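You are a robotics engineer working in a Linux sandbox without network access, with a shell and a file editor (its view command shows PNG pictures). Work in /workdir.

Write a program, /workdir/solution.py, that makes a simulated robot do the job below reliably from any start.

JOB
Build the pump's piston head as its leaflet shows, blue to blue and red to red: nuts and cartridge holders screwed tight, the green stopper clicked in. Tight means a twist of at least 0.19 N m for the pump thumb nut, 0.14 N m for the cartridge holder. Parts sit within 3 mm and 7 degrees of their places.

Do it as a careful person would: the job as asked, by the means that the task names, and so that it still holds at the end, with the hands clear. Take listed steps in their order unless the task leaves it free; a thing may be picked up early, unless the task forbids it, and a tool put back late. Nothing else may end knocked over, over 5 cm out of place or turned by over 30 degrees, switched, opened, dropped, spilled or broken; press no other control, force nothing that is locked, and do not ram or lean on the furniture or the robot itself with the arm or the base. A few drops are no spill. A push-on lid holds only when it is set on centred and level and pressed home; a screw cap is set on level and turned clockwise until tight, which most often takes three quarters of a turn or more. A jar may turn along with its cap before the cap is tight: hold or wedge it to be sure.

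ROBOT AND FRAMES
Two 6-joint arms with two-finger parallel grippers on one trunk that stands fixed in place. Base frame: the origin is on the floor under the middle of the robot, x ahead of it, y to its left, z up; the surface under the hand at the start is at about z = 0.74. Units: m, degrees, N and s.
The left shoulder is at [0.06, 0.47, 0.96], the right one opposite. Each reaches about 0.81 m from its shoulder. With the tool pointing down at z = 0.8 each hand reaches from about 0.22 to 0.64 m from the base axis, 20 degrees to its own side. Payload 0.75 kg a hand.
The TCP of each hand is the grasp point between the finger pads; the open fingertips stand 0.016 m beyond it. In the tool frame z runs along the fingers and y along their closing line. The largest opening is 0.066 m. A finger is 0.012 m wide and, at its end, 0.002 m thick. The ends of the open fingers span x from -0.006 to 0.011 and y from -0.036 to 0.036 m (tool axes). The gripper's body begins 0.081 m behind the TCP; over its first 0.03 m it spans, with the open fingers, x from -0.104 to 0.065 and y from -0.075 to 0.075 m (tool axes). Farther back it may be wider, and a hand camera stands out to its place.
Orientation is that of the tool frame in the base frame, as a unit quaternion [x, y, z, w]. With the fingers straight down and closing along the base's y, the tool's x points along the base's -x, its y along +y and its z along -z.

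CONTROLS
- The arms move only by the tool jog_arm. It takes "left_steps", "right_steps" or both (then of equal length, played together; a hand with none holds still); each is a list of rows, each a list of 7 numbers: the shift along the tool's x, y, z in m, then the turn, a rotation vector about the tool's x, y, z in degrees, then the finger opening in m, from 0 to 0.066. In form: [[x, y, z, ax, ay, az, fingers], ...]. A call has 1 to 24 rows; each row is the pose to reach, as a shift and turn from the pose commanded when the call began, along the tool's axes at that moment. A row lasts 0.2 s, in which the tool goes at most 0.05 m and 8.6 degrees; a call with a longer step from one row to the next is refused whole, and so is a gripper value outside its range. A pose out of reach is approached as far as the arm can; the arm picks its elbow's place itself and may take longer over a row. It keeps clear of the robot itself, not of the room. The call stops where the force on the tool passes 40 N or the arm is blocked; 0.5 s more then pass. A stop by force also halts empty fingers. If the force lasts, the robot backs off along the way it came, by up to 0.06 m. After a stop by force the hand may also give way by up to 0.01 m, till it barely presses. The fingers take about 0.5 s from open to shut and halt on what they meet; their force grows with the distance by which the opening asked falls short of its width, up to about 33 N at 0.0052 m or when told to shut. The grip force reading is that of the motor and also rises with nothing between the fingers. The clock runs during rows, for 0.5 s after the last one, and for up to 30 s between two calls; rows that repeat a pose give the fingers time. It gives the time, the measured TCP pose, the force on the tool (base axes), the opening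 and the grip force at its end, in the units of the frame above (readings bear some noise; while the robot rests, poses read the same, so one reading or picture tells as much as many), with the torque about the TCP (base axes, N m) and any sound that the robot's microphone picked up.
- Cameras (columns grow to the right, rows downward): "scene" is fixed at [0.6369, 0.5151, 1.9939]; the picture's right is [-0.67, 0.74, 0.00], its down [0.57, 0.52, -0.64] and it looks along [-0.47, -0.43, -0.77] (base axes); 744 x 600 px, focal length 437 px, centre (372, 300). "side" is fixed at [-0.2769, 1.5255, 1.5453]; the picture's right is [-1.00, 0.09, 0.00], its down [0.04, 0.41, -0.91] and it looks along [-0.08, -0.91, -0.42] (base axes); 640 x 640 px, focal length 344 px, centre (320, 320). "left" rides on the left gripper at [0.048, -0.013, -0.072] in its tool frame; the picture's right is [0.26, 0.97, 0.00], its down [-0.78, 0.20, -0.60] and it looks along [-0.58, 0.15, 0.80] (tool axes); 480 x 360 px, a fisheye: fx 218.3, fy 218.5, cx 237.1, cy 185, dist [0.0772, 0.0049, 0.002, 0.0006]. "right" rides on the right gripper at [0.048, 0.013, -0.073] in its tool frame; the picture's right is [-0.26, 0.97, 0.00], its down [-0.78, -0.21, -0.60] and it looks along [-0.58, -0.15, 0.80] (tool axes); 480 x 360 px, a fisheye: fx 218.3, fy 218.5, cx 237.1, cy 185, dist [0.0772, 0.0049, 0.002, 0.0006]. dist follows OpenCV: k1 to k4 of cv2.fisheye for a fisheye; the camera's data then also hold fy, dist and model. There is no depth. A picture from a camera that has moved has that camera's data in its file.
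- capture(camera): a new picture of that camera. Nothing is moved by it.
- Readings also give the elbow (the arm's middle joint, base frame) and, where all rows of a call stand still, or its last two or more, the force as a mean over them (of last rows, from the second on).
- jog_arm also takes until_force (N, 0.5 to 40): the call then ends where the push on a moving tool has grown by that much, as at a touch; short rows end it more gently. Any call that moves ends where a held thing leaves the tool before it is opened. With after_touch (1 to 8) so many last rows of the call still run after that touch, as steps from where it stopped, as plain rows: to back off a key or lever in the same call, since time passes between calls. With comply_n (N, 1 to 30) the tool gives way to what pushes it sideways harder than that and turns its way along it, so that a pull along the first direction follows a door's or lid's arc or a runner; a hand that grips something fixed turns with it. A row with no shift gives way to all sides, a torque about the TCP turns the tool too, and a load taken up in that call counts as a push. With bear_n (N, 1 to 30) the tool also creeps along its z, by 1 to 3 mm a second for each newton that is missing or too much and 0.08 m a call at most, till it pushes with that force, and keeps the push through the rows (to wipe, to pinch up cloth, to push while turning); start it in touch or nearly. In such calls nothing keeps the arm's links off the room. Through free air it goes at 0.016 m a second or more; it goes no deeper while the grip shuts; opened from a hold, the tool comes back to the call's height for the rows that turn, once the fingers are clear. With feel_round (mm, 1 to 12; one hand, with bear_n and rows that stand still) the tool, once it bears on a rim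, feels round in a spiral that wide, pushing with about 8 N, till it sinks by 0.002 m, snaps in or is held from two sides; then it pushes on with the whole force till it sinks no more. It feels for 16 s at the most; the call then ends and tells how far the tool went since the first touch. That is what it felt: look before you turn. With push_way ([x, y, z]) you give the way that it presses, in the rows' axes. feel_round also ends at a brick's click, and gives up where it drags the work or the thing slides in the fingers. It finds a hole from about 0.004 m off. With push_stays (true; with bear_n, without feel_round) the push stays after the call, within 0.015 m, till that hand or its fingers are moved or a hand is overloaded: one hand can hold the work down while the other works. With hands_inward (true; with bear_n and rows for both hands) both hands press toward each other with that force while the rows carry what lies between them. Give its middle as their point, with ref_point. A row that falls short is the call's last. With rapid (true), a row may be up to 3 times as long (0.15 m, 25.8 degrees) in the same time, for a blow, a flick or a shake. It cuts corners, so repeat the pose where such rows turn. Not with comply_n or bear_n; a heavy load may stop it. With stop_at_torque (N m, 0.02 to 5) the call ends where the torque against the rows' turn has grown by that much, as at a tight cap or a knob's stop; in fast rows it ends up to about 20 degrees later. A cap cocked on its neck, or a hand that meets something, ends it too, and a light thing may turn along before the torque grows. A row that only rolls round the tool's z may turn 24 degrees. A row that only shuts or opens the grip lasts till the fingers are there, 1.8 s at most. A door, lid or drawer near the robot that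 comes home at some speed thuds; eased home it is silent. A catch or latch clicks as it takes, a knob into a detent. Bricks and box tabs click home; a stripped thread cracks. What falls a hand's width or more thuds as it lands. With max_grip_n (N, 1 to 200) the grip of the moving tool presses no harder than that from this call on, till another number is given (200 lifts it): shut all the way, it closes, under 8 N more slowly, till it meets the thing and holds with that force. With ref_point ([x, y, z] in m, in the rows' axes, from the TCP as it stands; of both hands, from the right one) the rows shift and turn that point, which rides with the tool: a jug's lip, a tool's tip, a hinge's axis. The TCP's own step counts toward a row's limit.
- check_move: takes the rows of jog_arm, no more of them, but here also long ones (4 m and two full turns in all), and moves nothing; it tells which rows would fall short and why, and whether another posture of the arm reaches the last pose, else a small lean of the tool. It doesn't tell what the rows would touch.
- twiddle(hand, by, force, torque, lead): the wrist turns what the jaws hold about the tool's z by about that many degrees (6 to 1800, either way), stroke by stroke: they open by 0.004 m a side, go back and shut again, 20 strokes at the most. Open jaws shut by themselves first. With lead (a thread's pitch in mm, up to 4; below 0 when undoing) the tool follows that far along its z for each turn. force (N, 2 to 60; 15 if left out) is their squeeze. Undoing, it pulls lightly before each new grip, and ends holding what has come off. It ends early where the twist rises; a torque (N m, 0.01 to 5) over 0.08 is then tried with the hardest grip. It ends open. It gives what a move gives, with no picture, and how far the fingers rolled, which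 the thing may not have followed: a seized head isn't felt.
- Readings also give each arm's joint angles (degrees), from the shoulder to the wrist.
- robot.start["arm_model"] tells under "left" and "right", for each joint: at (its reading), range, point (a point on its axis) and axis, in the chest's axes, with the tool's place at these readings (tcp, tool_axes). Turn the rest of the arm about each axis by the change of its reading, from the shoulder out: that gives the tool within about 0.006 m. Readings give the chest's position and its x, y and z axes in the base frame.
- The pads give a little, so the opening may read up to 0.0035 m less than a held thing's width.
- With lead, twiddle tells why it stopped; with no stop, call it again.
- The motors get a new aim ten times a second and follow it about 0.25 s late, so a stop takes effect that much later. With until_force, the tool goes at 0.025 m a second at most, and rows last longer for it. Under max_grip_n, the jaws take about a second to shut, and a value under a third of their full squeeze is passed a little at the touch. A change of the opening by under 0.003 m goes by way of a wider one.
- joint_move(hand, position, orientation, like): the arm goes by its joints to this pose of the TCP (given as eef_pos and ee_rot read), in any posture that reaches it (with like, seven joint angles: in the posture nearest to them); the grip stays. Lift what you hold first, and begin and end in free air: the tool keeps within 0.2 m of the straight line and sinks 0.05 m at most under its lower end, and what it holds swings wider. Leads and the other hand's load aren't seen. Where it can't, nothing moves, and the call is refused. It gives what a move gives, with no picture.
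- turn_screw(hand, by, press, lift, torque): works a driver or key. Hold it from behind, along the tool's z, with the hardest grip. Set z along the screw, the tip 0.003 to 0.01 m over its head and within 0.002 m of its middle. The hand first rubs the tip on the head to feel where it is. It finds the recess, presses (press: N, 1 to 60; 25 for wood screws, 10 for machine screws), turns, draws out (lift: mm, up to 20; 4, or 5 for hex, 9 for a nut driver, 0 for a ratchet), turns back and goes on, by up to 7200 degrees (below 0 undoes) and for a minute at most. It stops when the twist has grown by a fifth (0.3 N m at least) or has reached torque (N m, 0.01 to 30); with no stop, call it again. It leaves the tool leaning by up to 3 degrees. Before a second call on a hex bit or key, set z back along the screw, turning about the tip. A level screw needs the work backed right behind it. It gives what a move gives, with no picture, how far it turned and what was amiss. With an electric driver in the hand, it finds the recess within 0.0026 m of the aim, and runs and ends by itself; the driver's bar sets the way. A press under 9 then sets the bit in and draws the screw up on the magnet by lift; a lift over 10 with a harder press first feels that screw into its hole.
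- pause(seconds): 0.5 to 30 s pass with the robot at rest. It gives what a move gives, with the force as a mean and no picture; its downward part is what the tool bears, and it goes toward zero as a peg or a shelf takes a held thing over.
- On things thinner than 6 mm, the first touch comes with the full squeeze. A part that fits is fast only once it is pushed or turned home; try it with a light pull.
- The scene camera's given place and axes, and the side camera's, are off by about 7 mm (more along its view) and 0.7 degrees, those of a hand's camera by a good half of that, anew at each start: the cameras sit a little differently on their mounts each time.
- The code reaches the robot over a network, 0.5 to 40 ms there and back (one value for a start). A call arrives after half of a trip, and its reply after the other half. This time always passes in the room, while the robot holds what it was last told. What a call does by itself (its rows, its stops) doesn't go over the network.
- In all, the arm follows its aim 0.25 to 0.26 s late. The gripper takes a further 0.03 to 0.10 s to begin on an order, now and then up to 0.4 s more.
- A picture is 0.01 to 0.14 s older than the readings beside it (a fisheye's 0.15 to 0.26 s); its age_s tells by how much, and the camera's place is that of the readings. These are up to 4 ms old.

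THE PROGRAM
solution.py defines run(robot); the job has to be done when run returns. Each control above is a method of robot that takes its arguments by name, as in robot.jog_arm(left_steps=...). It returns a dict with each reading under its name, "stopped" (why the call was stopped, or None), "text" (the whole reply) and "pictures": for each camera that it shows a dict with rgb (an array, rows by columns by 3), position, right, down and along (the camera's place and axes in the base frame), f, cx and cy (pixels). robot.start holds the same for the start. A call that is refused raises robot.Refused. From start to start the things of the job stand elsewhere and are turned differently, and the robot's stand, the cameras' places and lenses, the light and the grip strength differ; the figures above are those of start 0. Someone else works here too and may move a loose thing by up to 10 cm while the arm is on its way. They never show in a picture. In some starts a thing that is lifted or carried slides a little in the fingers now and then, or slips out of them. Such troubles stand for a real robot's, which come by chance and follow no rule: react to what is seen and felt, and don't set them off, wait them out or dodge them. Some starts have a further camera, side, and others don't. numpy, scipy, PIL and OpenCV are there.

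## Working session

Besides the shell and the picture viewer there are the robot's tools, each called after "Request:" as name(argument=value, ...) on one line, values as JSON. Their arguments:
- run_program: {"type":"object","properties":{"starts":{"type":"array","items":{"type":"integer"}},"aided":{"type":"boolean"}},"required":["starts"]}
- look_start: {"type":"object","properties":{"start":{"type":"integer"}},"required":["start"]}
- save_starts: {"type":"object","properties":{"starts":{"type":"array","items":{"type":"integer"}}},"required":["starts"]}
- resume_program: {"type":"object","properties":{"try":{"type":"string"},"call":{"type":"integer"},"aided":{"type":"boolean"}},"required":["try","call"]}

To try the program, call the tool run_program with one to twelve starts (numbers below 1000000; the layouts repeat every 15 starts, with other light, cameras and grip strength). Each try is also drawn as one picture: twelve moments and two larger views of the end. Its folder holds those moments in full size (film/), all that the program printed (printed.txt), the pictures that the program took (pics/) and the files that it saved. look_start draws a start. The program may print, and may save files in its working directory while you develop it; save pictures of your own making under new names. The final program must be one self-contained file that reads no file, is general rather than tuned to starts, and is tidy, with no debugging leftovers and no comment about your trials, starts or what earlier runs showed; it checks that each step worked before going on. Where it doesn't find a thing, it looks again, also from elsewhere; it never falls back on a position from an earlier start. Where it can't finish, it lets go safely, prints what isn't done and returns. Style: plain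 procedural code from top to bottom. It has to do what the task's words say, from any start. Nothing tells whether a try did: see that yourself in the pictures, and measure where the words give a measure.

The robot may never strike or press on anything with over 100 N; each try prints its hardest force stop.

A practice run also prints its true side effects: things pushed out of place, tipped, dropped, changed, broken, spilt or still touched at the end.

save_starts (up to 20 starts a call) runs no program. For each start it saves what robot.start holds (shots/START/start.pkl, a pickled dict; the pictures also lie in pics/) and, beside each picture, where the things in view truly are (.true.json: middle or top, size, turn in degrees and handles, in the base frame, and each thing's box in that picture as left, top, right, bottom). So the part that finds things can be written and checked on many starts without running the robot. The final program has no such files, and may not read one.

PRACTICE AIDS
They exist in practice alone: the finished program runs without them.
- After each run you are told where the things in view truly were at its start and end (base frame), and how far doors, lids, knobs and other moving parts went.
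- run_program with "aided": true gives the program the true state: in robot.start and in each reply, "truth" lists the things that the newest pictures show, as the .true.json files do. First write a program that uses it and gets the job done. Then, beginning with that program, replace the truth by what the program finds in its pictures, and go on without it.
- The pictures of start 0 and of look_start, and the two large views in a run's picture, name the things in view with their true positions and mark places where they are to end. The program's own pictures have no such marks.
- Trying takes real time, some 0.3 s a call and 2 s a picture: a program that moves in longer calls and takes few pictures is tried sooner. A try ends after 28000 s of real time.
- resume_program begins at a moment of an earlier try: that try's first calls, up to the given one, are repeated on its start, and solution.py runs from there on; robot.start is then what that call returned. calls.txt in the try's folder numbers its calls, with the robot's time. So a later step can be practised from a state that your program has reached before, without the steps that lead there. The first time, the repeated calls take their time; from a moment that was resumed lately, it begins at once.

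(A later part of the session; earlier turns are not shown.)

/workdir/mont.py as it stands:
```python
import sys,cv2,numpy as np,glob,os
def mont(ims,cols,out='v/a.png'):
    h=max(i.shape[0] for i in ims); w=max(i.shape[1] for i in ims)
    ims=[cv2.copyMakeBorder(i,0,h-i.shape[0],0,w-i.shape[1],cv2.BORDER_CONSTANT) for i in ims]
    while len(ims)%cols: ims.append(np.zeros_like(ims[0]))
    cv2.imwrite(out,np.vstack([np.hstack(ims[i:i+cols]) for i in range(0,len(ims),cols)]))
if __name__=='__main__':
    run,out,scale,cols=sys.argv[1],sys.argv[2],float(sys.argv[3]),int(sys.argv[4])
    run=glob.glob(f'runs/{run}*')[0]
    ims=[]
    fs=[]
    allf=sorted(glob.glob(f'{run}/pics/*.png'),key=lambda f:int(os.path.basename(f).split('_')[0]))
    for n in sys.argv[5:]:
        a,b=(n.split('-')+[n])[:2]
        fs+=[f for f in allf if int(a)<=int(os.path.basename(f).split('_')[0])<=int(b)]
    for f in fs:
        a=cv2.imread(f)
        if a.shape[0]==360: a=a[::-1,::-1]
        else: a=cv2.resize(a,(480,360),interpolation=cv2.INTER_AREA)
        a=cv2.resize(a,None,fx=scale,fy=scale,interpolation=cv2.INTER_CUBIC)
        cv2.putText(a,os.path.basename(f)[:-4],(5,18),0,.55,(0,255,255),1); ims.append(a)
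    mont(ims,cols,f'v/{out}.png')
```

```bash
cd /workdir && cat off.py | head -30; sed -n 310,396p runs/028_start164/log.txt | cut -c1-170 | sed 's/  */ /g'
```

```text
# offline helpers: loads src + dev
import glob,pickle,json,os,sys,time
exec('\n'.join(open(f).read() for f in sorted(glob.glob('/workdir/src/*.py'))),globals())
exec(open('/workdir/dev.py').read(),globals())
from mont import mont
def fresh():
    cell.arms = {h: SimpleNamespace(hand=h, shoulder=np.array([.06, .47 * SIDE[h], .96]), fixes=[], lags=np.zeros((2, 6)), asked=WIDEST, load=None, mount=drawn_mount(h)) for h in HANDS}
    cell.tray = SimpleNamespace(T=np.eye(4), shape=TRAY); cell.parts=[]
    for a in cell.arms.values(): a.q=np.ones(6); weigh_fixes(a)
def rview(r):
    a=cell.arms[r[0]]; a.q=r[1]; a.opening=r[2]; return hand_view(a,r[3])
def recs(n): return pickle.load(open(sorted(glob.glob(f'/workdir/runs/*_start{n}/rec.pkl'))[-1],'rb'))
BASES={0:(505,0),1:(505,0),4:(505,0),7:(505,0),8:(505,0),12:(505,0),2:(555,100),3:(555,50),14:(555,50),5:(555,0),10:(555,0),6:(605,-100),9:(505,-50),11:(505,100),13:(555,-50)}
NAMES = {'pump piston': 'piston', 'pump thumb nut': 'thumb nut', 'inlet check cartridge': 'inlet cartridge', 'outlet check cartridge': 'outlet cartridge', 'purge stopper': 'stopper'}
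EXTRA={0:('stopper',.587,-.084,.746),1:('thumb nut',.559,.149,.746),3:('stopper',.46,-.203,.746),6:('stopper',.508,-.5,.74),13:('stopper',.399,-.032,.746)}
def truth(n):
    th=json.load(open(f'/workdir/shots/{n%15}/pics/000_scene.true.json'))['things']; out=[]
    B=cell.tray.T@inverse(pose((*np.array(BASES[n%15])/1000,.746)))
    if n%15 in EXTRA: e=EXTRA[n%15]; th.append(dict(name=e[0],centre=e[1:],foot_top_z=[e[3]],yaw=0,tilt=0))
    for t in th:
        m=NAMES.get(t['name'],t['name'])
        out.append(SimpleNamespace(name=m,kind=KINDS[m],shape=KINDS[m].shape,fitted=False,tilt=t['tilt'],T=B@pose([*t['centre'][:2],t['foot_top_z'][0]],rot_z((t['yaw']+90)*DEG*bool(KINDS[m].long)))))
    return out
def surveyed(n,redo=False):
    f=f'/tmp/sv{n}.pkl'; R=recs(n); fresh(); views=[]
    if os.path.exists(f) and not redo:
        cell.tray.T,m,Cs=pickle.load(open(f,'rb'))
        for h in HANDS: cell.arms[h].mount=m[h]
        for r,C in zip(R[4:],Cs): v=rview(r); v.C=C; v.located=True; balance(v); views.append(v)
        return views
 687.0 SEATED thumb nut v64 cam 0.75/441 fits 0.33/0.24 0.33/0.24 0.88/0.66 0.33/0.25 0.88/0.60 [ 0.16 -0.38 6.01 0.08 0.25 -0. ]
 688.6 glide [-0.83 -0.07 -2.71 -0.36 0.36 0.01] F [1.8 0.5 3. ] w 41.6
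 692.1 regrip [-0.1 6.69 11.16] [-10. -4.3 3.6]
 696.8 stroke quick 0.19 False tw 0.17 off [ 7.41 -0.97 10.97] turned 90 F [-10.4 -16.7 4. ] w 22.7
 701.4 regrip [-0.07 3.6 8.37] [-15.3 -8.5 3.5]
 706.1 stroke quick 0.19 False tw 0.26 off [ 4.99 -0.56 8.22] turned 90 F [-15.1 -20.6 4.1] w 23.0
 711.0 regrip [ 0.01 4.83 11.03] [-10.9 -5.6 4.5]
 715.4 stroke quick 0.19 False tw 0.26 off [ 6.18 -0.69 10.53] turned 90 F [-11.5 -17.4 4.6] w 23.0
 719.8 regrip [-0.02 5.48 10.46] [-5.3 -1.9 5.1]
 723.4 stroke quick 0.19 False tw 0.24 off [ 6.93 -0.8 10.19] turned 91 F [-14.1 -18.7 4.9] w 23.0
 728.2 regrip [ 0.44 6.34 11.39] [-7.3 -5.1 5.2]
 733.0 stroke quick 0.19 False tw 0.21 off [ 6.86 -0.78 11.17] turned 90 F [ -9.7 -15.7 4.7] w 23.0
 737.8 regrip [ 0.23 6.31 10.82] [-3. -2.8 6.8]
 741.4 stroke quick 0.19 False tw 0.20 off [ 7.51 -0.87 10.7 ] turned 91 F [ -8.6 -14.6 3.5] w 23.0
 746.2 regrip [ 0.28 5.93 10.14] [-1.1 -0.5 6.5]
 750.2 stroke quick 0.19 False tw 0.20 off [ 7.24 -0.91 9.99] turned 90 F [ -7.5 -14.2 3.9] w 23.0
 755.0 regrip [0.22 4.81 9.52] [-3.2 -2. 5.3]
 758.6 stroke quick 0.19 False tw 0.19 off [ 6.26 -0.61 9.3 ] turned 90 F [-10.9 -16.4 3.6] w 23.0
 763.4 regrip [ 0.44 7.7 11.54] [-5.8 -3.2 7.5]
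 768.6 stroke quick 0.19 False tw 0.19 off [ 8.63 -0.8 11.37] turned 90 F [-11.9 -17.6 5. ] w 23.0
 775.9 SEATED thumb nut v65 cam 0.74/410 fits 0.28/0.20 0.85/0.65 0.37/0.28 0.34/0.25 0.47/0.23 [ 0.17 -0.49 3.84 0.11 0.25 0. ]
 777.5 glide [ 0.53 -0.13 -1.32 -0.07 -0.05 -0.14] F [3.6 2.7 3.2] w 42.2
 780.5 regrip [ 0.43 6.62 11.63] [-10.4 -3.8 3.7]
 785.3 stroke quick 0.19 False tw 0.19 off [ 7.65 -1.09 11.08] turned 91 F [ -9.8 -16.1 2.9] w 22.7
 792.6 SEATED thumb nut v66 cam 0.74/408 fits 0.32/0.23 0.86/0.65 0.33/0.25 0.49/0.24 [ 0.12 -0.4 3.49 0.08 0.09 0. ]
 794.3 glide [ 0.03 -0.84 0.86 0.1 0.11 -0.31] F [2.7 2.8 4.4] w 41.9
 797.7 regrip [ 0.41 4.9 10.47] [-19.3 -8.3 2.3]
 802.5 stroke quick 0.19 False tw 0.20 off [ 6.51 -0.89 9.88] turned 91 F [-13.9 -19.1 3.5] w 22.7
 807.4 regrip [ 0.53 6.85 13.01] [-17.1 -9.4 4.3]
 812.5 stroke quick 0.19 False tw 0.16 off [ 7.86 -0.98 12.3 ] turned 90 F [ -9.8 -15.8 4.2] w 23.0
 819.8 SEATED thumb nut v67 cam 0.76/411 fits 0.31/0.22 0.85/0.62 0.34/0.25 0.48/0.23 [ 0.15 -0.44 2.91 0.12 0.26 0. ]
 821.5 glide [-1.49 1.31 -1.16 -0.11 0.3 0.03] F [0.5 0.3 1.7] w 42.2
 822.6 steer [ 0.73 0.09 0.49 -0.5 -0.42 -0.12] F [-7.4 -7.2 0.5] w 42.2
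 825.5 PRINT Looking again, as the right hand doesn't hold the thumb nut.
 871.4 DRIVE [0. 0. 0. 0. 0. 0.]
 871.4 GUIDE thumb nut 6 0.82 0.80 [ 0.18 -63.14 116.84 0.2 0.31]
 871.4 STOCK missing [] stopper 0.51 [-192 -244 0 0 0]; inlet cartridge 0.61 [-167 -141 0 0 0]; outlet cartridge 0.62 [ 51 -332 0 0 0]; cartri
 871.4 STROKES right 50.00 [90. 0.]
 886.5 SEATED thumb nut v68 cam 0.76/400 fits 0.28/0.20 0.83/0.62 0.33/0.26 0.46/0.23 [ 0.09 -0.43 2.95 0.13 0.4 -0. ]
 888.5 glide [ 1.45 -1.36 1.57 0.4 -0.13 -0.5 ] F [3.7 3. 2.2] w 41.6
 889.4 steer [ 1.14 -1.13 -0.72 0.4 0.3 -0.59] F [-7.2 -6.1 1.6] w 41.6
 892.4 PRINT Looking again, as the right hand doesn't hold the thumb nut.
 938.8 DRIVE [0. 0. 0. 0. 0. 0.]
 938.8 GUIDE thumb nut 6 0.81 0.79 [ 0.25 -63.13 116.75 0.31 0.09]
 938.8 STOCK missing [] stopper 0.48 [-191 -244 0 0 0]; inlet cartridge 0.59 [-167 -141 0 0 0]; outlet cartridge 0.61 [ 51 -332 0 0 0]; cartri
 938.8 STROKES right 50.00 [90. 0.]
 954.4 SEATED thumb nut v69 cam 0.77/409 fits 0.36/0.25 0.86/0.62 0.38/0.28 0.50/0.25 [ 0.06 -0.45 3.03 0.18 0.22 0. ]
 956.3 glide [ 0.62 0.34 0.26 0.31 0.11 -0.27] F [2.5 2.8 2.7] w 42.2
 959.2 regrip [-0.45 6.41 10.66] [-0.6 0. 5.4]
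 964.0 stroke quick 0.19 False tw 0.21 off [ 6.74 -0.7 11.25] turned 90 F [-10. -16.4 3.7] w 23.0
 968.9 regrip [ 0.21 5.03 11.92] [-9. -4.3 4.7]
 973.2 stroke quick 0.19 False tw 0.22 off [ 6.97 -0.95 11.7 ] turned 90 F [ -9.2 -14.1 4.7] w 23.0
 978.1 regrip [ 0.14 4.83 13.18] [5.3 2.1 7.7]
 981.6 stroke quick 0.19 False tw 0.23 off [ 6.97 -0.78 13.32] turned 90 F [-10.4 -15.1 4.8] w 23.0
 986.5 regrip [ 0.71 4.56 11.93] [ 6.2 2. 10.3]
 990.0 stroke quick 0.19 False tw 0.22 off [ 6.83 -0.96 12.39] turned 90 F [ -8.3 -13.5 4.6] w 23.0
 994.4 regrip [ 0.32 5.18 10.32] [0.7 0.1 5.3]
 998.0 stroke quick 0.19 False tw 0.24 off [ 7.14 -1.01 10.34] turned 90 F [ -5.9 -12.5 2.2] w 23.0
1002.8 regrip [ 0.58 4.95 11.39] [6.1 2.7 7.3]
1006.4 stroke quick 0.19 False tw 0.21 off [ 7.64 -1.23 11.78] turned 91 F [ -6.8 -13.6 3.3] w 23.0
1012.4 SEATED thumb nut v70 cam 0.75/400 fits 0.87/0.63 0.87/0.63 0.32/0.23 0.47/0.23 [ 0.13 -0.54 1.5 0.16 0.07 0. ]
1014.3 glide [ 0.74 -0.75 0.24 0.11 0.2 -0.4 ] F [2.5 2. 3.6] w 42.2
1017.2 regrip [0.98 4.44 9.11] [-9.1 -4.9 5.2]
1022.1 stroke quick 0.19 False tw 0.19 off [ 6.57 -0.99 9.08] turned 90 F [ -9.9 -17.3 3.9] w 22.7
1026.9 regrip [ 0.84 6.28 11.93] [-1.1 0. 7.6]
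1030.5 stroke quick 0.19 False tw 0.20 off [ 8.27 -1.24 12.07] turned 91 F [ -5.8 -13.5 4.7] w 23.0
1036.5 SEATED thumb nut v71 cam 0.75/407 fits 0.87/0.65 0.32/0.24 0.46/0.22 [ 0.11 -0.5 0.97 0.21 0.23 0. ]
1038.4 glide [ 0.63 -0.57 -1.01 0.07 0.39 -0.31] F [3. 2. 3.2] w 42.2
1041.9 regrip [0.9 5.26 9.96] [-1.2 0.7 6.7]
1045.8 stroke quick 0.19 False tw 0.16 off [ 7.65 -0.96 9.84] turned 91 F [ -9.9 -15. 3.9] w 22.7
1052.5 SEATED thumb nut v72 cam 0.75/399 fits 0.87/0.70 0.34/0.26 0.45/0.22 [ 0.12 -0.52 0.72 0.3 0.29 0. ]
1054.4 glide [ 0.31 0.67 0.4 0.21 0.23 -0.34] F [4. 1.9 3.5] w 41.9
1057.3 regrip [1. 5.08 9.72] [-9.1 -5.4 4.4]
1062.1 stroke quick 0.19 False tw 0.23 off [ 7.09 -1.15 9.57] turned 90 F [ -5.7 -12.1 3.1] w 22.7
1066.4 regrip [0.87 3.83 9.55] [-3.2 -1. 5.2]
1070.0 stroke quick 0.19 False tw 0.24 off [ 6.67 -1. 9.56] turned 90 F [ -8.3 -14.6 3.3] w 23.0
1074.8 regrip [1.05 2.18 8.33] [-16.6 -7.4 2.6]
1074.8 TEXT 615 jog_arm stopped in row 12 (right hand): the torque grew by the amount asked; the commanded pose is now the measured one
1079.6 guess [ 4.99 -62.42 127.42 40.9 16.41] F [1.7 4.4 3.8] w 23.4
1079.6 stroke quick 0.19 True tw -0.35 off [4.99 0.61 8.2 ] turned 68 F [1.7 4.4 3.8] w 23.4
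1084.0 regrip [0.96 5.69 7.7 ] [-3.3 -1.1 4.5]
1084.0 TEXT 617 jog_arm stopped in row 13 (right hand): the torque grew by the amount asked; the commanded pose is now the measured one
1089.0 guess [ 2.87 -60.94 126.94 21.26 38.68] F [-1.6 0.9 -3.3] w 23.4
1089.0 stroke slow 0.29 True tw -0.31 off [2.86 2.07 7.71] turned 28 F [-1.6 0.9 -3.3] w 23.4
1090.3 guess [ 1.68 -61.03 126.37 20.88 38.66] F [-8.1 -5.5 0. ] w 38.4
1094.7 SEATED thumb nut v73 cam 0.71/433 fits 0.83/0.65 0.38/0.29 0.49/0.24 [ 0.16 -0.52 0.17 0.26 0.1 0. ]
1094.7 STATE 622
```

```bash
cd /workdir; ls; wc -l src/*; cat src/60_planning.py src/85_screwing.py
```

```text
base1.py
build.py
c1.py
c2.py
c3.py
c4.py
c5.py
cams.pkl
cheat.py
d1.py
d2.py
d3.py
data.py
dev.py
dims.json
e1.py
e2.py
e3.py
e4.py
e5.py
e6.py
e7.py
e8.py
e9.py
ed.py
f1.py
f2.py
f3.py
f4.py
f5.py
f6.py
f7.py
fake.py
g1.py
g2.py
hooks.py
id1.py
id2.py
id3.py
id4.py
kin0.py
labels
lay.py
lg.sh
m0.py
m1.py
m2.py
m3.py
m4.py
mont.py
off.py
p1.py
p2.py
p3.py
p4.py
p5.py
pics
pk.sh
r.py
r10.py
runs
s1.py
shots
sn.py
solution.py
src
src_018
src_022
src_023
src_024
src_028
start0
t1.py
t2.py
t3.py
t4.py
t5.py
t6.py
t7.py
v
w1.sh
w2.py
x1.py
z1.py
z2.py
z3.py
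z4.py
  128 src/10_maths.py
   61 src/20_shapes.py
  109 src/22_kit.py
  248 src/30_arms.py
  178 src/40_edges.py
   90 src/45_looking.py
  178 src/50_finding.py
  254 src/60_planning.py
  105 src/70_survey.py
  242 src/80_handling.py
   80 src/85_screwing.py
  106 src/90_job.py
 1779 total

# ---------------------------------------------------------------- planning

# The middle of the fingertips' edge, where a part is pinched, in the tool's frame.
TIP = np.array([2.6, 0, 15]) * MM
REGRIP_COST = 6


def hand_balls(opening):
    """Balls (x, y, z, radius) that fill the gripper, in the tool's frame."""
    balls = [(53, -12, -86, 15), (53, 12, -86, 15), (-85, 0, -110, 30), (-50, 0, -108, 28)]
    balls += [(0, 0, z, 42) for z in (-135, -170, -205)]
    balls += [(x, y, -98, 19) for x in (-15, 15) for y in (-60, -40, -20, 0, 20, 40, 60)]
    levels = (-82, -51, -38, 16)
    for z in (14.8, 12.5, 9.5, 6, 1.5, -4, -11, -19, -28, -38, -50, -62, -74):
        back, front = np.interp(z, levels, (-20, -26, -22, -2)), np.interp(z, levels, (19, 27, 19, 7.5))
        inner, outer = np.interp(z, levels, (6, 6, 5.5, 0)), np.interp(z, levels, (26.5, 26.5, 26, 2))
        half = (outer - inner) / 2
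        balls += [(x, side * (opening / 2 / MM + inner + half), z, 1.1 * half)
                  for x in np.linspace(back + half, front - half, 4) for side in (-1, 1)]
    return np.array(balls) * MM


def part_balls(kind):
    """Balls that cover a part, in its own frame."""
    radius = min(kind.radius, 0.02)
    ends = max(kind.long / 2 - radius, 0)
    return np.array([(x, y, z, 1.2 * radius) for x in {radius - kind.radius, kind.radius - radius}
                     for y in np.unique(np.linspace(-ends, ends, 7))
                     for z in np.linspace(0, kind.height, 3 + int(kind.height / radius))[1:-1]])


def placed_balls(poses, balls):
    """Balls of a frame, for each of its poses."""
    centres = balls[:, :3] @ np.swapaxes(poses[..., :3, :3], -1, -2) + poses[..., None, :3, 3]
    return np.concatenate([centres, np.broadcast_to(balls[:, 3:], (*centres.shape[:-1], 1))], -1)


def gaps(balls, bodies, far=0.03):
    """Each ball's distance from the nearest body, up to far."""
    flat = balls.reshape(-1, 4)
    gap = np.full(len(flat), far)
    for body in bodies:
        boxes, cones = body.shape.boxes, body.shape.cones
        radii = cones[:, 4:].max(1)
        centres = np.vstack([boxes[:, :3], np.c_[cones[:, :2], cones[:, 2:4].mean(1)]])
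        halves = np.vstack([boxes[:, 3:], np.c_[radii, radii, (cones[:, 3] - cones[:, 2]) / 2]])
        local = within(body.T, flat[:, :3])
        near = np.flatnonzero(((local + flat[:, 3:] + far > (centres - halves).min(0))
                               & (local - flat[:, 3:] - far < (centres + halves).max(0))).all(1))
        for index, (centre, half) in enumerate(zip(centres, halves)):
            offset = np.abs(local[near] - centre)
            beyond = offset - half if index < len(boxes) else np.c_[length(offset[:, :2]), offset[:, 2]] - half[1:]
            distance = length(np.maximum(beyond, 0)) + np.minimum(beyond.max(1), 0)
            gap[near] = np.minimum(gap[near], distance - flat[near, 3])
    return gap.reshape(balls.shape[:-1])


def obstacles(*ignored):
    return [TRUNK, cell.table, cell.tray, cell.leaflet] + without(cell.parts, *ignored)


def hand_axes(azimuth, lean):
    """Tool axes with the fingers pointing down, leaning towards azimuth and closing level."""
    return rot_z(azimuth) @ rot_y(np.pi - lean)


def joint_line(arm, start, end):
    """Postures from start to end, close enough for a row each."""
    poses = [chain(arm, start + share * (end - start))[0] for share in np.linspace(0, 1, 7)]
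    steps = np.array([step_between(a, b) for a, b in zip(poses, poses[1:])])
    count = 1 + int(6 * max(length(steps[:, :3]).max() / 0.04, length(steps[:, 3:]).max() / (7.5 * DEG)))
    return [start + (end - start) * (i + 1) / count for i in range(count)]


def raised(arm, q, rise):
    """The posture with the tool higher by rise, drawn in where the arm would not reach."""
    T = shifted(chain(arm, q)[0], rise * UP)
    wrist = T[:3, 3] - HAND * T[:3, 2] - arm.shoulder
    excess = max(length(wrist[:2]) - np.sqrt(max(0.59 ** 2 - wrist[2] ** 2, 0.04)), 0)
    return np.clip(posture(arm, shifted(T, -excess * unit(wrist * (1, 1, 0)))), JOINT_LOW, JOINT_HIGH)


def route_gaps(arm, route):
    """The room round the hand and its load at and between the postures of a route."""
    balls = hand_balls(max(arm.opening, arm.asked))
    if arm.load:
        balls = np.vstack([balls, placed_balls(arm.hold, part_balls(arm.load.kind))])
    fine = [a + share * (b - a) for a, b in zip(route, route[1:]) for share in (0, 1 / 3, 2 / 3)] + route[-1:]
    poses = np.array([chain(arm, q)[0] for q in fine])
    return gaps(placed_balls(poses, balls), obstacles(arm.load)).min(1)


def travel(arm, goal):
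    """Takes the hand to a true pose by the lowest route that keeps clear of everything."""
    start, end = arm.q, motor_angles(arm, goal)
    levels = [chain(arm, q)[0][2, 3] for q in (start, end)]
    best, least = None, np.inf
    for top in (0, max(levels), *(max(levels) + np.array([0.03, 0.06, 0.1, 0.14, 0.19]))):
        corners = [start] + [raised(arm, q, top - z) for q, z in zip((start, end), levels) if top > z + 0.005] + [end]
        route = [start] + [q for a, b in zip(corners, corners[1:]) for q in joint_line(arm, a, b)]
        room = route_gaps(arm, route)
        steps = np.arange(len(room)) * 1.5 * MM
        wanted = np.minimum(np.minimum(room[0] + steps, room[-1] + steps[::-1]) - 3 * MM, 0.022)
        lack = (wanted - room).max()
        if lack < least - MM:
            best, least = route, lack
        if lack <= 0:
            break
    if least > 0.02 or leeway(end) < -4 * DEG:
        raise Trouble(f"the {arm.hand} arm has no free way")
    follow(arm, best[1:-1] + [0.7 * best[-1] + 0.3 * best[-2], best[-1]])
    arm.parked = False
    if not arm.aim_known:
        restate(arm, end)


def park(arm):
    """Takes a hand up and out to its own side."""
    side = SIDE[arm.hand]
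    if not arm.parked:
        travel(arm, pose((0.36, 0.52 * side, 0.98), hand_axes(10 * DEG * side, 10 * DEG)))
        arm.parked = True


def grip_pose(azimuth, lean, point, cant=0.0):
    """The tool's pose when its fingertips pinch this point, with one finger lower by cant.

    Leaning fingertips pinch nearer their lower corner, so that a round part is not squeezed out ahead of them.
    """
    axes = hand_axes(azimuth, lean) @ rot_x(cant)
    return pose(point - axes @ TIP + rot_z(azimuth) @ (3.5 * np.sin(lean), 0, 2 * abs(np.sin(lean))) * MM, axes)


def grip_table(kind):
    """All grips in a part's frame, by lean and azimuth."""
    leans = (np.arange(-45, 66, 5) if kind.long else np.arange(-60, 91, 5)) * DEG
    azimuths, cants = ((-90, 90), range(-20, 21, 4)) if kind.long else (range(-180, 180, 10), [0])
    return np.array([[grip_pose(azimuth * DEG, lean, kind.grip_height * UP, cant * DEG)
                      for azimuth in azimuths for cant in cants] for lean in leans])


def stance_costs(arm, tools, opening, rise, part, lenient=False):
    """How awkward each tool pose is for handling a part; infinite where it, or one higher by rise, can't be taken."""
    costs = np.full(tools.shape[:-2], np.inf)
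    q = posture(arm, tools)
    if leeway(q).max() < -5 * DEG:
        return costs
    typical = q.reshape(-1, 6)[np.argmin(np.abs(q[..., 3]) + np.abs(q[..., 5]) - 5 * leeway(q))]
    # The arm's error counts as a shift of the wrist and as offsets of its three joints.
    shift, offsets = np.linalg.solve(np.c_[np.eye(6, 3), jacobian(arm, typical)[:, 3:]],
                                     pose_error(arm, typical)).reshape(2, 3)
    q, higher = (posture(arm, pose(up * UP - shift) @ tools) - np.r_[0, 0, 0, offsets] for up in (0, rise))
    spare = np.minimum(leeway(q), leeway(higher))
    usable = spare > -4 * DEG * lenient
    balls = hand_balls(opening)
    room = np.minimum(gaps(placed_balls(tools[usable], balls), obstacles(part)),
                      gaps(placed_balls(tools[usable], hand_balls(part.kind.grip_width)), [cell.tray]))
    room /= 1 + length(balls[:, :3] - TIP) / 0.07
    crowding = np.exp(-np.maximum(room, -2 * MM) / (1.3 * MM)) @ np.minimum(0.4 + balls[:, 3] / (2 * MM), 5)
    stretch = (2.5 if part.kind.long else 0.7) * np.exp((outreach(q[usable])[1] - 0.58) / 0.02)
    costs[usable] = (np.where(room.min(1, initial=1) > -1.5 * MM * lenient, crowding, np.inf) + stretch
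                     + 2 * np.exp(-spare[usable] / (4 * DEG)) + 0.3 * q[usable, 3] ** 2 + 0.15 * q[usable, 5] ** 2)
    return costs


def grip_costs(arm, part, T, rise, slack):
    """The cost of each grip in the table, with the part at T and the jaws wider than it by slack."""
    table = part.kind.table
    leaning = 2 * (1 + table[..., 2, 2]) + 3 * np.maximum(table[..., 2, 0], 0) + 14 * np.sqrt(np.abs(table[..., 2, 1]))
    return leaning + stance_costs(arm, T @ table, min(part.kind.grip_width + slack, WIDEST), rise, part)


def resting_places(part):
    """Poses on the tray's floor where a part can be put down with room around it."""
    kind = part.kind
    turns = [rot_z(yaw * DEG) for yaw in range(0, 360, 30)]
    attitudes = [pose(axes=turn) for turn in (turns if kind.long else turns[:1])]
    if tilt(part.T) > 60 * DEG:
        attitudes += [pose(kind.radius * UP, turn @ rot_x(np.pi / 2)) @ pose(-kind.height / 2 * UP) for turn in turns]
    places = []
    for attitude, y in itertools.product(attitudes, (-0.26, -0.13, 0, 0.13)):
        spots = floor_points(plan_grid((-0.18, y), (0.06, y + 0.13), 0.012)).reshape(-1, 3)
        poses = np.array([shifted(attitude, spot) for spot in spots])
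        balls = placed_balls(poses, part_balls(kind))
        local = within(cell.tray.T, balls[..., :3])[..., :2]
        rim = np.minimum(local - TRAY_LOW, TRAY_HIGH - local).min(-1) - balls[..., 3] - 5 * MM
        fixtures = SimpleNamespace(T=cell.tray.T, shape=FIXTURES)
        room = np.minimum(gaps(balls, [fixtures] + without(cell.parts, part), 0.06), 2 * rim).min(1)
        if room.max() > 6 * MM:
            places.append(poses[room.argmax()])
    return places


def carrying_costs(part, poses, rise, slack):
    """Costs by pose, arm and grip. A round part may be turned at will, so only its best azimuth counts."""
    costs = np.array([[grip_costs(arm, part, T, rise, slack) for arm in cell.arms.values()] for T in poses])
    return costs if part.kind.long else costs.min(-1, keepdims=True)


def plan_carry(part, seats):
    """The arm and grip for the next carry of a part: to one of the seats, or to a resting place on its way.

    A resting place lets the other arm take over, or the same arm with a better grip.
    Grips like one that has already been tried are shunned.
    """
    taking = np.array([grip_costs(arm, part, part.T, 0.035, 0.014) for arm in cell.arms.values()])
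    for tried in cell.tried:
        taking += 3 * np.exp(-(((part.T @ part.kind.table - tried) / (1, 0.6, 1, 0.03)) ** 2).sum((-1, -2)))
    rise = part.kind.hood + part.kind.entry - part.kind.release + 0.02
    targets, leaving = list(seats), carrying_costs(part, seats, rise, 0.008)
    rests = resting_places(part) if (taking + leaving).min() > taking.min() + leaving.min() + REGRIP_COST else []
    if rests:
        resting = carrying_costs(part, rests, 0.035, 0.014)
        onward = leaving
        for _ in range(3):
            remaining = (resting + onward.min(0)).min((1, 2, 3), keepdims=True)
            onward = np.concatenate([leaving, resting + REGRIP_COST + remaining])
        targets, leaving = targets + rests, onward
    total = taking + leaving
    target, arm, *grip = np.unravel_index(total.argmin(), total.shape)
    return SimpleNamespace(cost=total.min(), part=part, arm=cell.arms[HANDS[arm]], grip=part.kind.table[tuple(grip)],
                           target=targets[target], direct=target < len(seats))


def heading_costs(arm, target, rise):
    """The target pose, turned in all ways about the held part's axis, and how awkward each is for arm and camera."""
    part = arm.load
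    turns = [0] if part.kind.long else np.arange(0, 360, 5) * DEG
    targets = np.array([target @ pose(axes=rot_z(turn)) for turn in turns])
    tools = targets @ inverse(arm.hold)
    costs = stance_costs(arm, tools, arm.opening + 0.008, rise, part, lenient=True)
    foot = carried(target, [rot_z(turn) @ (9 * MM, 0, 9 * MM) for turn in turns])
    for index in np.flatnonzero(costs < costs.min() + 6):
        costs[index] += 6 * hidden((tools[index] @ arm.mount)[:3, 3], foot, without(cell.parts, part)).mean()
    return targets, costs


def plan_strokes(part, seat):
    """The arm, lean and range of azimuths with which a part is best turned on its seat."""
    centre = carried(seat, part.kind.grip_height * UP)
    leans, azimuths = np.arange(0, 56, 5) * DEG, np.arange(-170, 171, 10) * DEG
    tools = np.array([[grip_pose(azimuth, lean, centre) for azimuth in azimuths] for lean in leans])
    plans = []
    for arm in cell.arms.values():
        table = stance_costs(arm, tools, part.kind.grip_width + 0.013, 0.01, part)
        for (lean, costs), limit in itertools.product(zip(leans, table), (3, 5, 12)):
            ends = np.flatnonzero(np.diff(np.r_[False, costs < limit, False])).reshape(-1, 2)
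            plans += [SimpleNamespace(arm=arm, lean=lean, azimuths=azimuths[first:last][::-1],
                                      merit=min(azimuths[last - 1] - azimuths[first], np.pi) - lean - limit / 5)
                      for first, last in ends if last > first + 3]
    if not plans:
        raise Trouble(f"no hand can turn the {part.name}")
    return max(plans, key=lambda plan: plan.merit)

# ---------------------------------------------------------------- screwing

def swing(plan, centre, end, pace):
    """Aims that swing the hand to this azimuth, with its fingertips at centre and the wrist going slowly."""
    arm = plan.arm
    start = wrapped(heading(tool_pose(arm)[:3, 1]) - np.pi / 2)
    count = abs(end - start) * max(1 / pace, HAND * np.sin(plan.lean) / 0.018)
    return leading_aims(arm, arm.q, [motor_angles(arm, grip_pose(azimuth, plan.lean, centre))
                                     for azimuth in np.linspace(start, end, 2 + int(count))[1:]])


def regrip(plan, centre):
    """Opens the fingers, swings them back round their part and shuts them on it."""
    arm = plan.arm
    arm.way = np.zeros(6)
    rest = arm.q - joint_lag(arm, arm.q, arm.way)
    back = swing(plan, centre + MM * UP, plan.azimuths[0], 20 * DEG)
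    send(arm, [rest] * 2 + back + back[-1:] * 2, [arm.width + 0.012] * (len(back) + 3) + [arm.width - 0.01], rapid=True)
    check_grip(arm)


def stroke(plan, centre, pace, twist):
    """Grips the part anew and turns it clockwise, by pace in each row. Tells whether this twist stopped it."""
    regrip(plan, centre)
    forth = swing(plan, centre, plan.azimuths[-1], pace)[:23]
    try:
        send(plan.arm, forth + forth[-1:], rapid=True, stop_at_torque=twist)
    except Trouble:
        if "torque" not in str(cell.reply["stopped"]):
            raise
        return True
    return False


def screw_down(part, seat):
    """Runs a part down its thread with quick strokes, then tightens it slowly.

    It is tightened beyond the twist that is asked for, as far as the fingers hold on it.
    """
    plan = plan_strokes(part, seat)
    arm, kind = plan.arm, part.kind
    advance = kind.lead * (plan.azimuths[0] - plan.azimuths[-1]) / (2 * np.pi)
    home = carried(seat, kind.grip_height * UP)
    first, middle, last = (grip_pose(azimuth, plan.lean, home) for azimuth in np.linspace(*plan.azimuths[[0, -1]], 3))
    park(cell.arms[OTHER[arm.hand]])
    arm.asked, arm.width = kind.grip_width + 0.016, kind.grip_width
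    for end in (last, first):
        travel(arm, shifted(end, 0.025 * UP))
        look(arm)
    stops = 0
    for _ in range(25):
        arm.asked = kind.grip_width + 0.016
        travel(arm, shifted(middle, 0.04 * UP))
        see_seated(arm, part, seat)
        gap = max((part.T - seat)[2, 3], 0)
        if stops and gap < (1.2 + 0.6 * stops) * MM:
            return
        if stops == 3 or perched(part, seat):
            break
        reach_down(arm, shifted(middle, gap * UP))
        arm.load, arm.hold = part, inverse(tool_pose(arm)) @ part.T
        bias = 0.0
        for count in range(int((gap + 1.5 * MM) / advance)):
            rise = max(gap - count * advance, 0)
            centre = home + (rise - bias) * UP
            if stroke(plan, centre, 16 * DEG, kind.tight) and any(
                    stroke(plan, centre, 2.5 * DEG, kind.tight + margin) for margin in (0.1, 0.06, 0.02)):
                stops += 1
                break
            miss = carried(tool_pose(arm), TIP) - carried(last, TIP) - rise * UP
            if length(miss[:2]) > 5 * MM:
                break
            bias = np.clip(bias + 0.4 * miss[2], -4 * MM, 4 * MM)
        arm.load = None
        set_grip(arm, kind.grip_width + 0.012)
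        if not arm.aim_known:
            guess_aim(arm)
        lift(arm, 0.03)
    raise Trouble(f"the {part.name} does not get tight")
```

```bash
cd /workdir; cat src/90_job.py src/80_handling.py
```

```text
# ---------------------------------------------------------------- the job

def wake(robot):
    """Sets up what is known before anything has been seen."""
    cell.drive = SimpleNamespace(name="drive block", T=np.eye(4), shape=DRIVE, fitted=True)
    cell.robot, cell.parts, cell.sounds = robot, [cell.drive], []
    cell.arms = {hand: SimpleNamespace(hand=hand, shoulder=np.array([0.06, 0.47 * SIDE[hand], 0.96]), fixes=[],
                                       lags=np.zeros((2, 6)), mount=drawn_mount(hand), asked=WIDEST, load=None,
                                       parked=False) for hand in HANDS}
    cell.tray, cell.table = SimpleNamespace(T=np.eye(4), shape=TRAY), SimpleNamespace(T=np.eye(4), shape=TABLE)
    for kind in KINDS.values():
        kind.table = grip_table(kind)
    take_readings(robot.start)
    for arm in cell.arms.values():
        weigh_fixes(arm)


def put_aside(arm):
    """Puts the held part down on the nearest free place that the arm can get it to."""
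    part = arm.load
    part.T = tool_pose(arm) @ arm.hold
    lift(arm, 0.02 + over_drive(arm) * (part.kind.entry + part.kind.hood))
    for place in sorted(resting_places(part), key=lambda T: length((T - part.T)[:3, 3])):
        if np.isfinite(heading_costs(arm, place, 0.02)[1].min()):
            put_down(arm, place)
            return
    raise Trouble(f"there is no place for the {part.name}")


def free_hands():
    """Puts down whatever a hand still holds and takes both hands clear."""
    for arm in sorted(cell.arms.values(), key=lambda each: bool(each.load)):
        if arm.load and not arm.load.fitted and gripping(arm):
            put_aside(arm)
        elif not arm.parked:
            arm.load = None
            set_grip(arm, arm.opening + 0.01)
            lift(arm)
        park(arm)


def bring(name, seat, part):
    """Sets this part, or else a loose one of its kind, on its guide, by way of resting places if need be. Gives it."""
    seats = [seat, seat @ pose(axes=rot_z(np.pi))] if name == "wash housing" else [seat]
    targets = [shifted(T, KINDS[name].release * UP) for T in seats]
    for _ in range(6):
        if part and part.fitted and not perched(part, seat):
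            return part
        choice = [part] if part else [loose for loose in cell.parts if loose.name == name and not loose.fitted]
        if not choice:
            raise Trouble(f"no loose {name} is to be seen")
        plan = min((plan_carry(each, targets) for each in choice), key=lambda each: each.cost)
        part = plan.part
        take(plan)
        part.fitted = False
        lift(plan.arm)
        if plan.direct:
            set_in(plan.arm, plan.target)
        else:
            put_down(plan.arm, plan.target)
    raise Trouble(f"the {name} does not get to its place")


def fit(name, y):
    """Fits one part at this y on the drive block. After any trouble it goes on from what a new survey shows."""
    part, trouble, cell.tried = None, None, []
    for _ in range(8):
        try:
            if trouble:
                print(f"Looking again, as {trouble}.")
                free_hands()
                if part:
                    part.fitted = False
                part = survey(name, y)
            seat = seat_pose(name, y)
            part = bring(name, seat, part)
            if part.kind.lead:
                screw_down(part, seat)
            else:
                push_home(part, seat)
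            part.T = seat
            return
        except (Trouble, cell.robot.Refused) as error:
            trouble = error
    raise Trouble(trouble)


def run(robot):
    steps = [(name, y) for name, kind in KINDS.items() for y in kind.seats]
    wake(robot)
    try:
        meet_tray()
        survey()
        while steps:
            fit(*steps[0])
            steps.pop(0)
        print("The piston head is built.")
    except (Trouble, robot.Refused) as trouble:
        print(f"Gave up, as {trouble}. Not done: {', '.join(name for name, _ in steps)}.")
    for _ in range(3):
        try:
            free_hands()
            break
        except (Trouble, robot.Refused) as trouble:
            print(f"The hands are not clear yet, as {trouble}.")

# ---------------------------------------------------------------- handling parts

# Offsets with which a part feels for its guide: away from the camera, which it judges worst, and sideways.
FEELING = np.array([(0, 0), (0, 0), (-1.3, 0), (1.3, 0), (-0.5, 1.2), (-0.5, -1.2), (-2.6, 0), (2.6, 0)]) * MM


def see_part(arm, part):
    """Looks at a part that is not held and fits it anew. Raises Trouble if it isn't there or close by."""
    view, fits = look(arm), []
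    rise, lean = (0.3, 0.3) if tilt(part.T) < 3 * DEG else (2, 3)
    for far, reaches, belief in ((2.5, (8, 3, 3), 1), (7, (26, 8, 3, 3), 0.85)):
        doubt = (spread((far, far, rise), (lean, lean, far if part.kind.long else lean))
                 + spread_at(view.spread, part.T[:3, 3] - view.C[:3, 3]))
        fit = fit_part([view], part.name, part.T, doubt, [cell.tray] + without(cell.parts, part), reaches)
        fits.append((belief * fit.quality, fit))
    quality, seen = max(fits, key=lambda each: each[0])
    if quality < 0.35:
        raise Trouble(f"the {part.name} is not where it was expected")
    part.T = seen.T


def gripping(arm):
    """Tells whether the fingers are shut on something as wide as their part; a canted block reads wider."""
    return -5 * MM < arm.opening - arm.width < (9 if holds_block(arm) else 2.5) * MM


def check_grip(arm):
    if not gripping(arm):
        raise Trouble(f"the {arm.hand} hand doesn't hold the {arm.load.name}")


def clicked():
    return any("snap" in sound or "click" in sound for sound in cell.sounds)


def over_drive(arm):
    return length((tool_pose(arm) @ arm.hold - cell.drive.T)[:2, 3]) < 0.07


def play(arm, shifts, turns):
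    """The spread of a part in the fingers. A block is gripped so wide that it turns only about their closing line."""
    return spread(shifts, np.multiply(turns, (0.2, 1, 0.2) if holds_block(arm) else 1))


def look_at_load(arm):
    """A view of the held part. Where a block on its way to the studs fills the picture, the other hand looks at it."""
    other = cell.arms[OTHER[arm.hand]]
    if holds_block(arm) and over_drive(arm) and (inverse(arm.hold) @ arm.mount)[2, 3] < arm.load.kind.face + 0.018:
        goal = viewpoint(other, carried(cell.drive.T, (-0.15, 0.11 * SIDE[other.hand], 0)), 0.2)
        if other.parked and goal is not None:
            other.asked = WIDEST
            travel(other, goal)
    return look(arm if other.parked else other)


def see_hold(arm):
    """Looks how the held part sits in the fingers. It counts as slid only if that fits the picture much better."""
    check_grip(arm)
    part, view = arm.load, look_at_load(arm)
    if view.arm is arm:
        tool = view.C @ inverse(arm.mount)
    else:
        tool, arm.hold_spread = tool_pose(arm), arm.hold_spread + spread(0.7, 0.1)
    prior, fits = tool @ arm.hold, []
    for slid, reaches, belief in ((0, (4, 3, 3), 1), (2.2, (10, 3, 3), 0.9), (5, (20, 8, 3, 3), 0.8)):
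        doubt = respread(tool[:3, :3], arm.hold_spread + slid ** 2 * play(arm, (1, 0.15, 1), (0.8, 2.4, 0.3)))
        doubt = spread_at(doubt, prior[:3, 3] - carried(tool, TIP))
        fit = fit_part([view], part.name, prior, doubt, [cell.tray] + without(cell.parts, part), reaches)
        fits.append((belief * fit.quality, fit))
    seen = max(fits, key=lambda each: each[0])[1]
    part.T, arm.hold, arm.hold_spread = seen.T, inverse(tool) @ seen.T, play(arm, (0.5, 0.3, 0.5), (1, 1.5, 0.4))
    return step_between(prior, seen.T)


def reach_down(arm, goal):
    """Lowers the open fingers round a part."""
    glide(arm, shifted(goal, 1.5 * MM * UP), 0.012)
    if (tool_pose(arm) - goal)[2, 3] > 10 * MM:
        raise Trouble(f"the {arm.hand} hand is held up")
    settle(arm, pose(TIP), goal @ pose(TIP), 1.5 * MM)


def take(plan):
    """Goes to a part, looks at it closely and grips it."""
    arm, part, width = plan.arm, plan.part, plan.part.kind.grip_width
    if np.isinf(plan.cost):
        raise Trouble(f"no hand can get the {part.name} to its place")
    cell.tried.append(part.T @ plan.grip)
    park(cell.arms[OTHER[arm.hand]])
    arm.asked = min(width + 0.024, WIDEST)
    travel(arm, shifted(part.T @ plan.grip, 0.035 * UP))
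    see_part(arm, part)
    arm.asked = min(width + 0.014, WIDEST)
    reach_down(arm, part.T @ plan.grip)
    set_grip(arm, 0)
    arm.load, arm.width, arm.hold = part, width, inverse(tool_pose(arm)) @ part.T
    arm.hold[1, 3] -= carried(arm.hold @ plan.grip, TIP)[1]
    arm.hold_spread = play(arm, (1.2, 0.7, 1), (1.5, 2, 1)) + spread(0, np.array([1, 0, 0.2]) * plan.grip[2, 1] / DEG)
    check_grip(arm)


def lift(arm, height=0.035):
    follow(arm, joint_line(arm, arm.q, raised(arm, arm.q, height / 3))
           + joint_line(arm, raised(arm, arm.q, height / 3), raised(arm, arm.q, height)), free=False)


def held_height(arm, target):
    return (tool_pose(arm) @ arm.hold - target)[2, 3]


def hover(arm, place):
    """Brings the held part to just over a place, looks at it and centres it. If the arm sags, it is aimed higher."""
    height = 6 * MM
    for _ in range(3):
        glide(arm, shifted(place, height * UP) @ inverse(arm.hold), 0.006)
        if held_height(arm, place) > 2.5 * MM:
            break
        height += min(5 * MM - held_height(arm, place), 4 * MM)
    see_hold(arm)
    settle(arm, arm.hold, shifted(place, 3.3 * MM * UP), 0.7 * MM)


def line_up(arm, target, rise, hood=0.0):
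    """Brings the held part to just over a place that is higher than target by rise. Gives that place."""
    for _ in range(3):
        targets, costs = heading_costs(arm, target, rise + hood + 0.02)
        if np.isinf(costs.min()):
            raise Trouble(f"the {arm.load.name} sits awkwardly in the fingers")
        entry = shifted(targets[costs.argmin()], rise * UP)
        travel(arm, shifted(entry, (hood + 0.02) * UP) @ inverse(arm.hold))
        if length(see_hold(arm)[3:]) < 4 * DEG:
            break
    for level in sorted({hood, 0.0}, reverse=True):
        hover(arm, shifted(entry, level * UP))
    return entry


def work_in(arm, entry, depth):
    """Lowers the held part along its guide with a light push. Gives how far below entry it got.

    Where it is held up, it is raised a little, looked at and set down again, farther off each time.
    Once it is in the guide's chamfer, a harder push centres it.
    """
    away = rot_z(heading((entry - tool_pose(arm) @ arm.mount)[:3, 3]))[:, :2]
    reached = 0.0
    for attempt, offset in enumerate(FEELING):
        place, stalls = shifted(entry, away @ offset), 0
        if attempt:
            hover(arm, shifted(place, -reached * UP))
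            if tilt(arm.load.T) > 7 * DEG:
                break
        reached = -held_height(arm, entry)
        while stalls < 2 + (reached > 1.8 * MM):
            if reached > 4.5 * MM and not stalls:
                sink(arm, min(depth - reached + 3 * MM, 6 * MM + reached / 3))
            else:
                steer(arm, arm.hold, place, press=(5 + 3 * stalls * (reached > 1.8 * MM)) * MM)
            check_grip(arm)
            before, reached = reached, -held_height(arm, entry)
            if reached > depth - 1.5 * MM or clicked():
                return reached
            stalls = 0 if reached > before + 0.8 * MM else stalls + 1
        if reached > max(depth - (5 if attempt else 2.5) * MM, 5 * MM):
            break
    return reached


def let_go(arm):
    """Opens the fingers without any push left in the arm, and lifts them off."""
    relax(arm)
    set_grip(arm, max(arm.width, arm.opening) + 0.009)
    if arm.load:
        arm.load.T, arm.load = tool_pose(arm) @ arm.hold, None
    lift(arm, 0.04)


def put_down(arm, place):
    """Sets the held part down on the tray."""
    part = arm.load
    place = line_up(arm, place, 0)
    for _ in range(3):
        steer(arm, arm.hold, place, press=2 * MM)
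        if held_height(arm, place) < 0.8 * MM:
            break
    let_go(arm)
    part.T = place
    see_part(arm, part)


def see_seated(arm, part, seat):
    """Looks how a part that was let go stands on its guide."""
    view = look(arm)
    seen = fit_seated([view], part.name, seat, (part.T - seat)[2, 3], [cell.tray] + without(cell.parts, part))
    if seen.match < 0.45:
        raise Trouble(f"the {part.name} is not on its guide")
    part.T, part.fitted = seen.T, True


def perched(part, seat):
    """Tells whether a part rests on the entry of its guide and has not gone in."""
    return (part.T - seat)[2, 3] > part.kind.entry - 1.5 * MM or tilt(part.T) > 6 * DEG


def press_down(arm, seat):
    """Presses the held part harder and harder, until it is on its seat or, if it is the stopper, clicks."""
    for push in (5, 9, 14, 20):
        if clicked() or (arm.load.name != "stopper" and held_height(arm, seat) < MM):
            return
        sink(arm, push * MM)


def set_in(arm, target):
    """Sets the held part on its guide. Where it finds no way in, it is lifted, looked at and lined up again."""
    part, kind = arm.load, arm.load.kind
    depth, seat = kind.entry - kind.release, shifted(target, -kind.release * UP)
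    cell.sounds = []
    for _ in range(3):
        reached = work_in(arm, line_up(arm, target, depth, kind.hood), depth)
        if reached > np.clip(4.5 * MM, depth - 6 * MM, depth - 1.5 * MM) or clicked():
            break
        lift(arm, max(reached + kind.hood, 0) + 0.02)
        see_hold(arm)
    else:
        raise Trouble(f"the {part.name} does not go in")
    if part.name == "stopper":
        press_down(arm, seat)
    let_go(arm)
    see_seated(arm, part, seat)


def push_home(part, seat):
    """Grips a part again and presses it down, if it hangs on its guide or, being the stopper, has not clicked."""
    for _ in range(3):
        if (part.T - seat)[2, 3] < 2.2 * MM and (part.name != "stopper" or clicked()):
            return
        plan = plan_carry(part, [seat])
        take(plan)
        press_down(plan.arm, seat)
        let_go(plan.arm)
        see_seated(plan.arm, part, seat)
    raise Trouble(f"the {part.name} does not go home")
```

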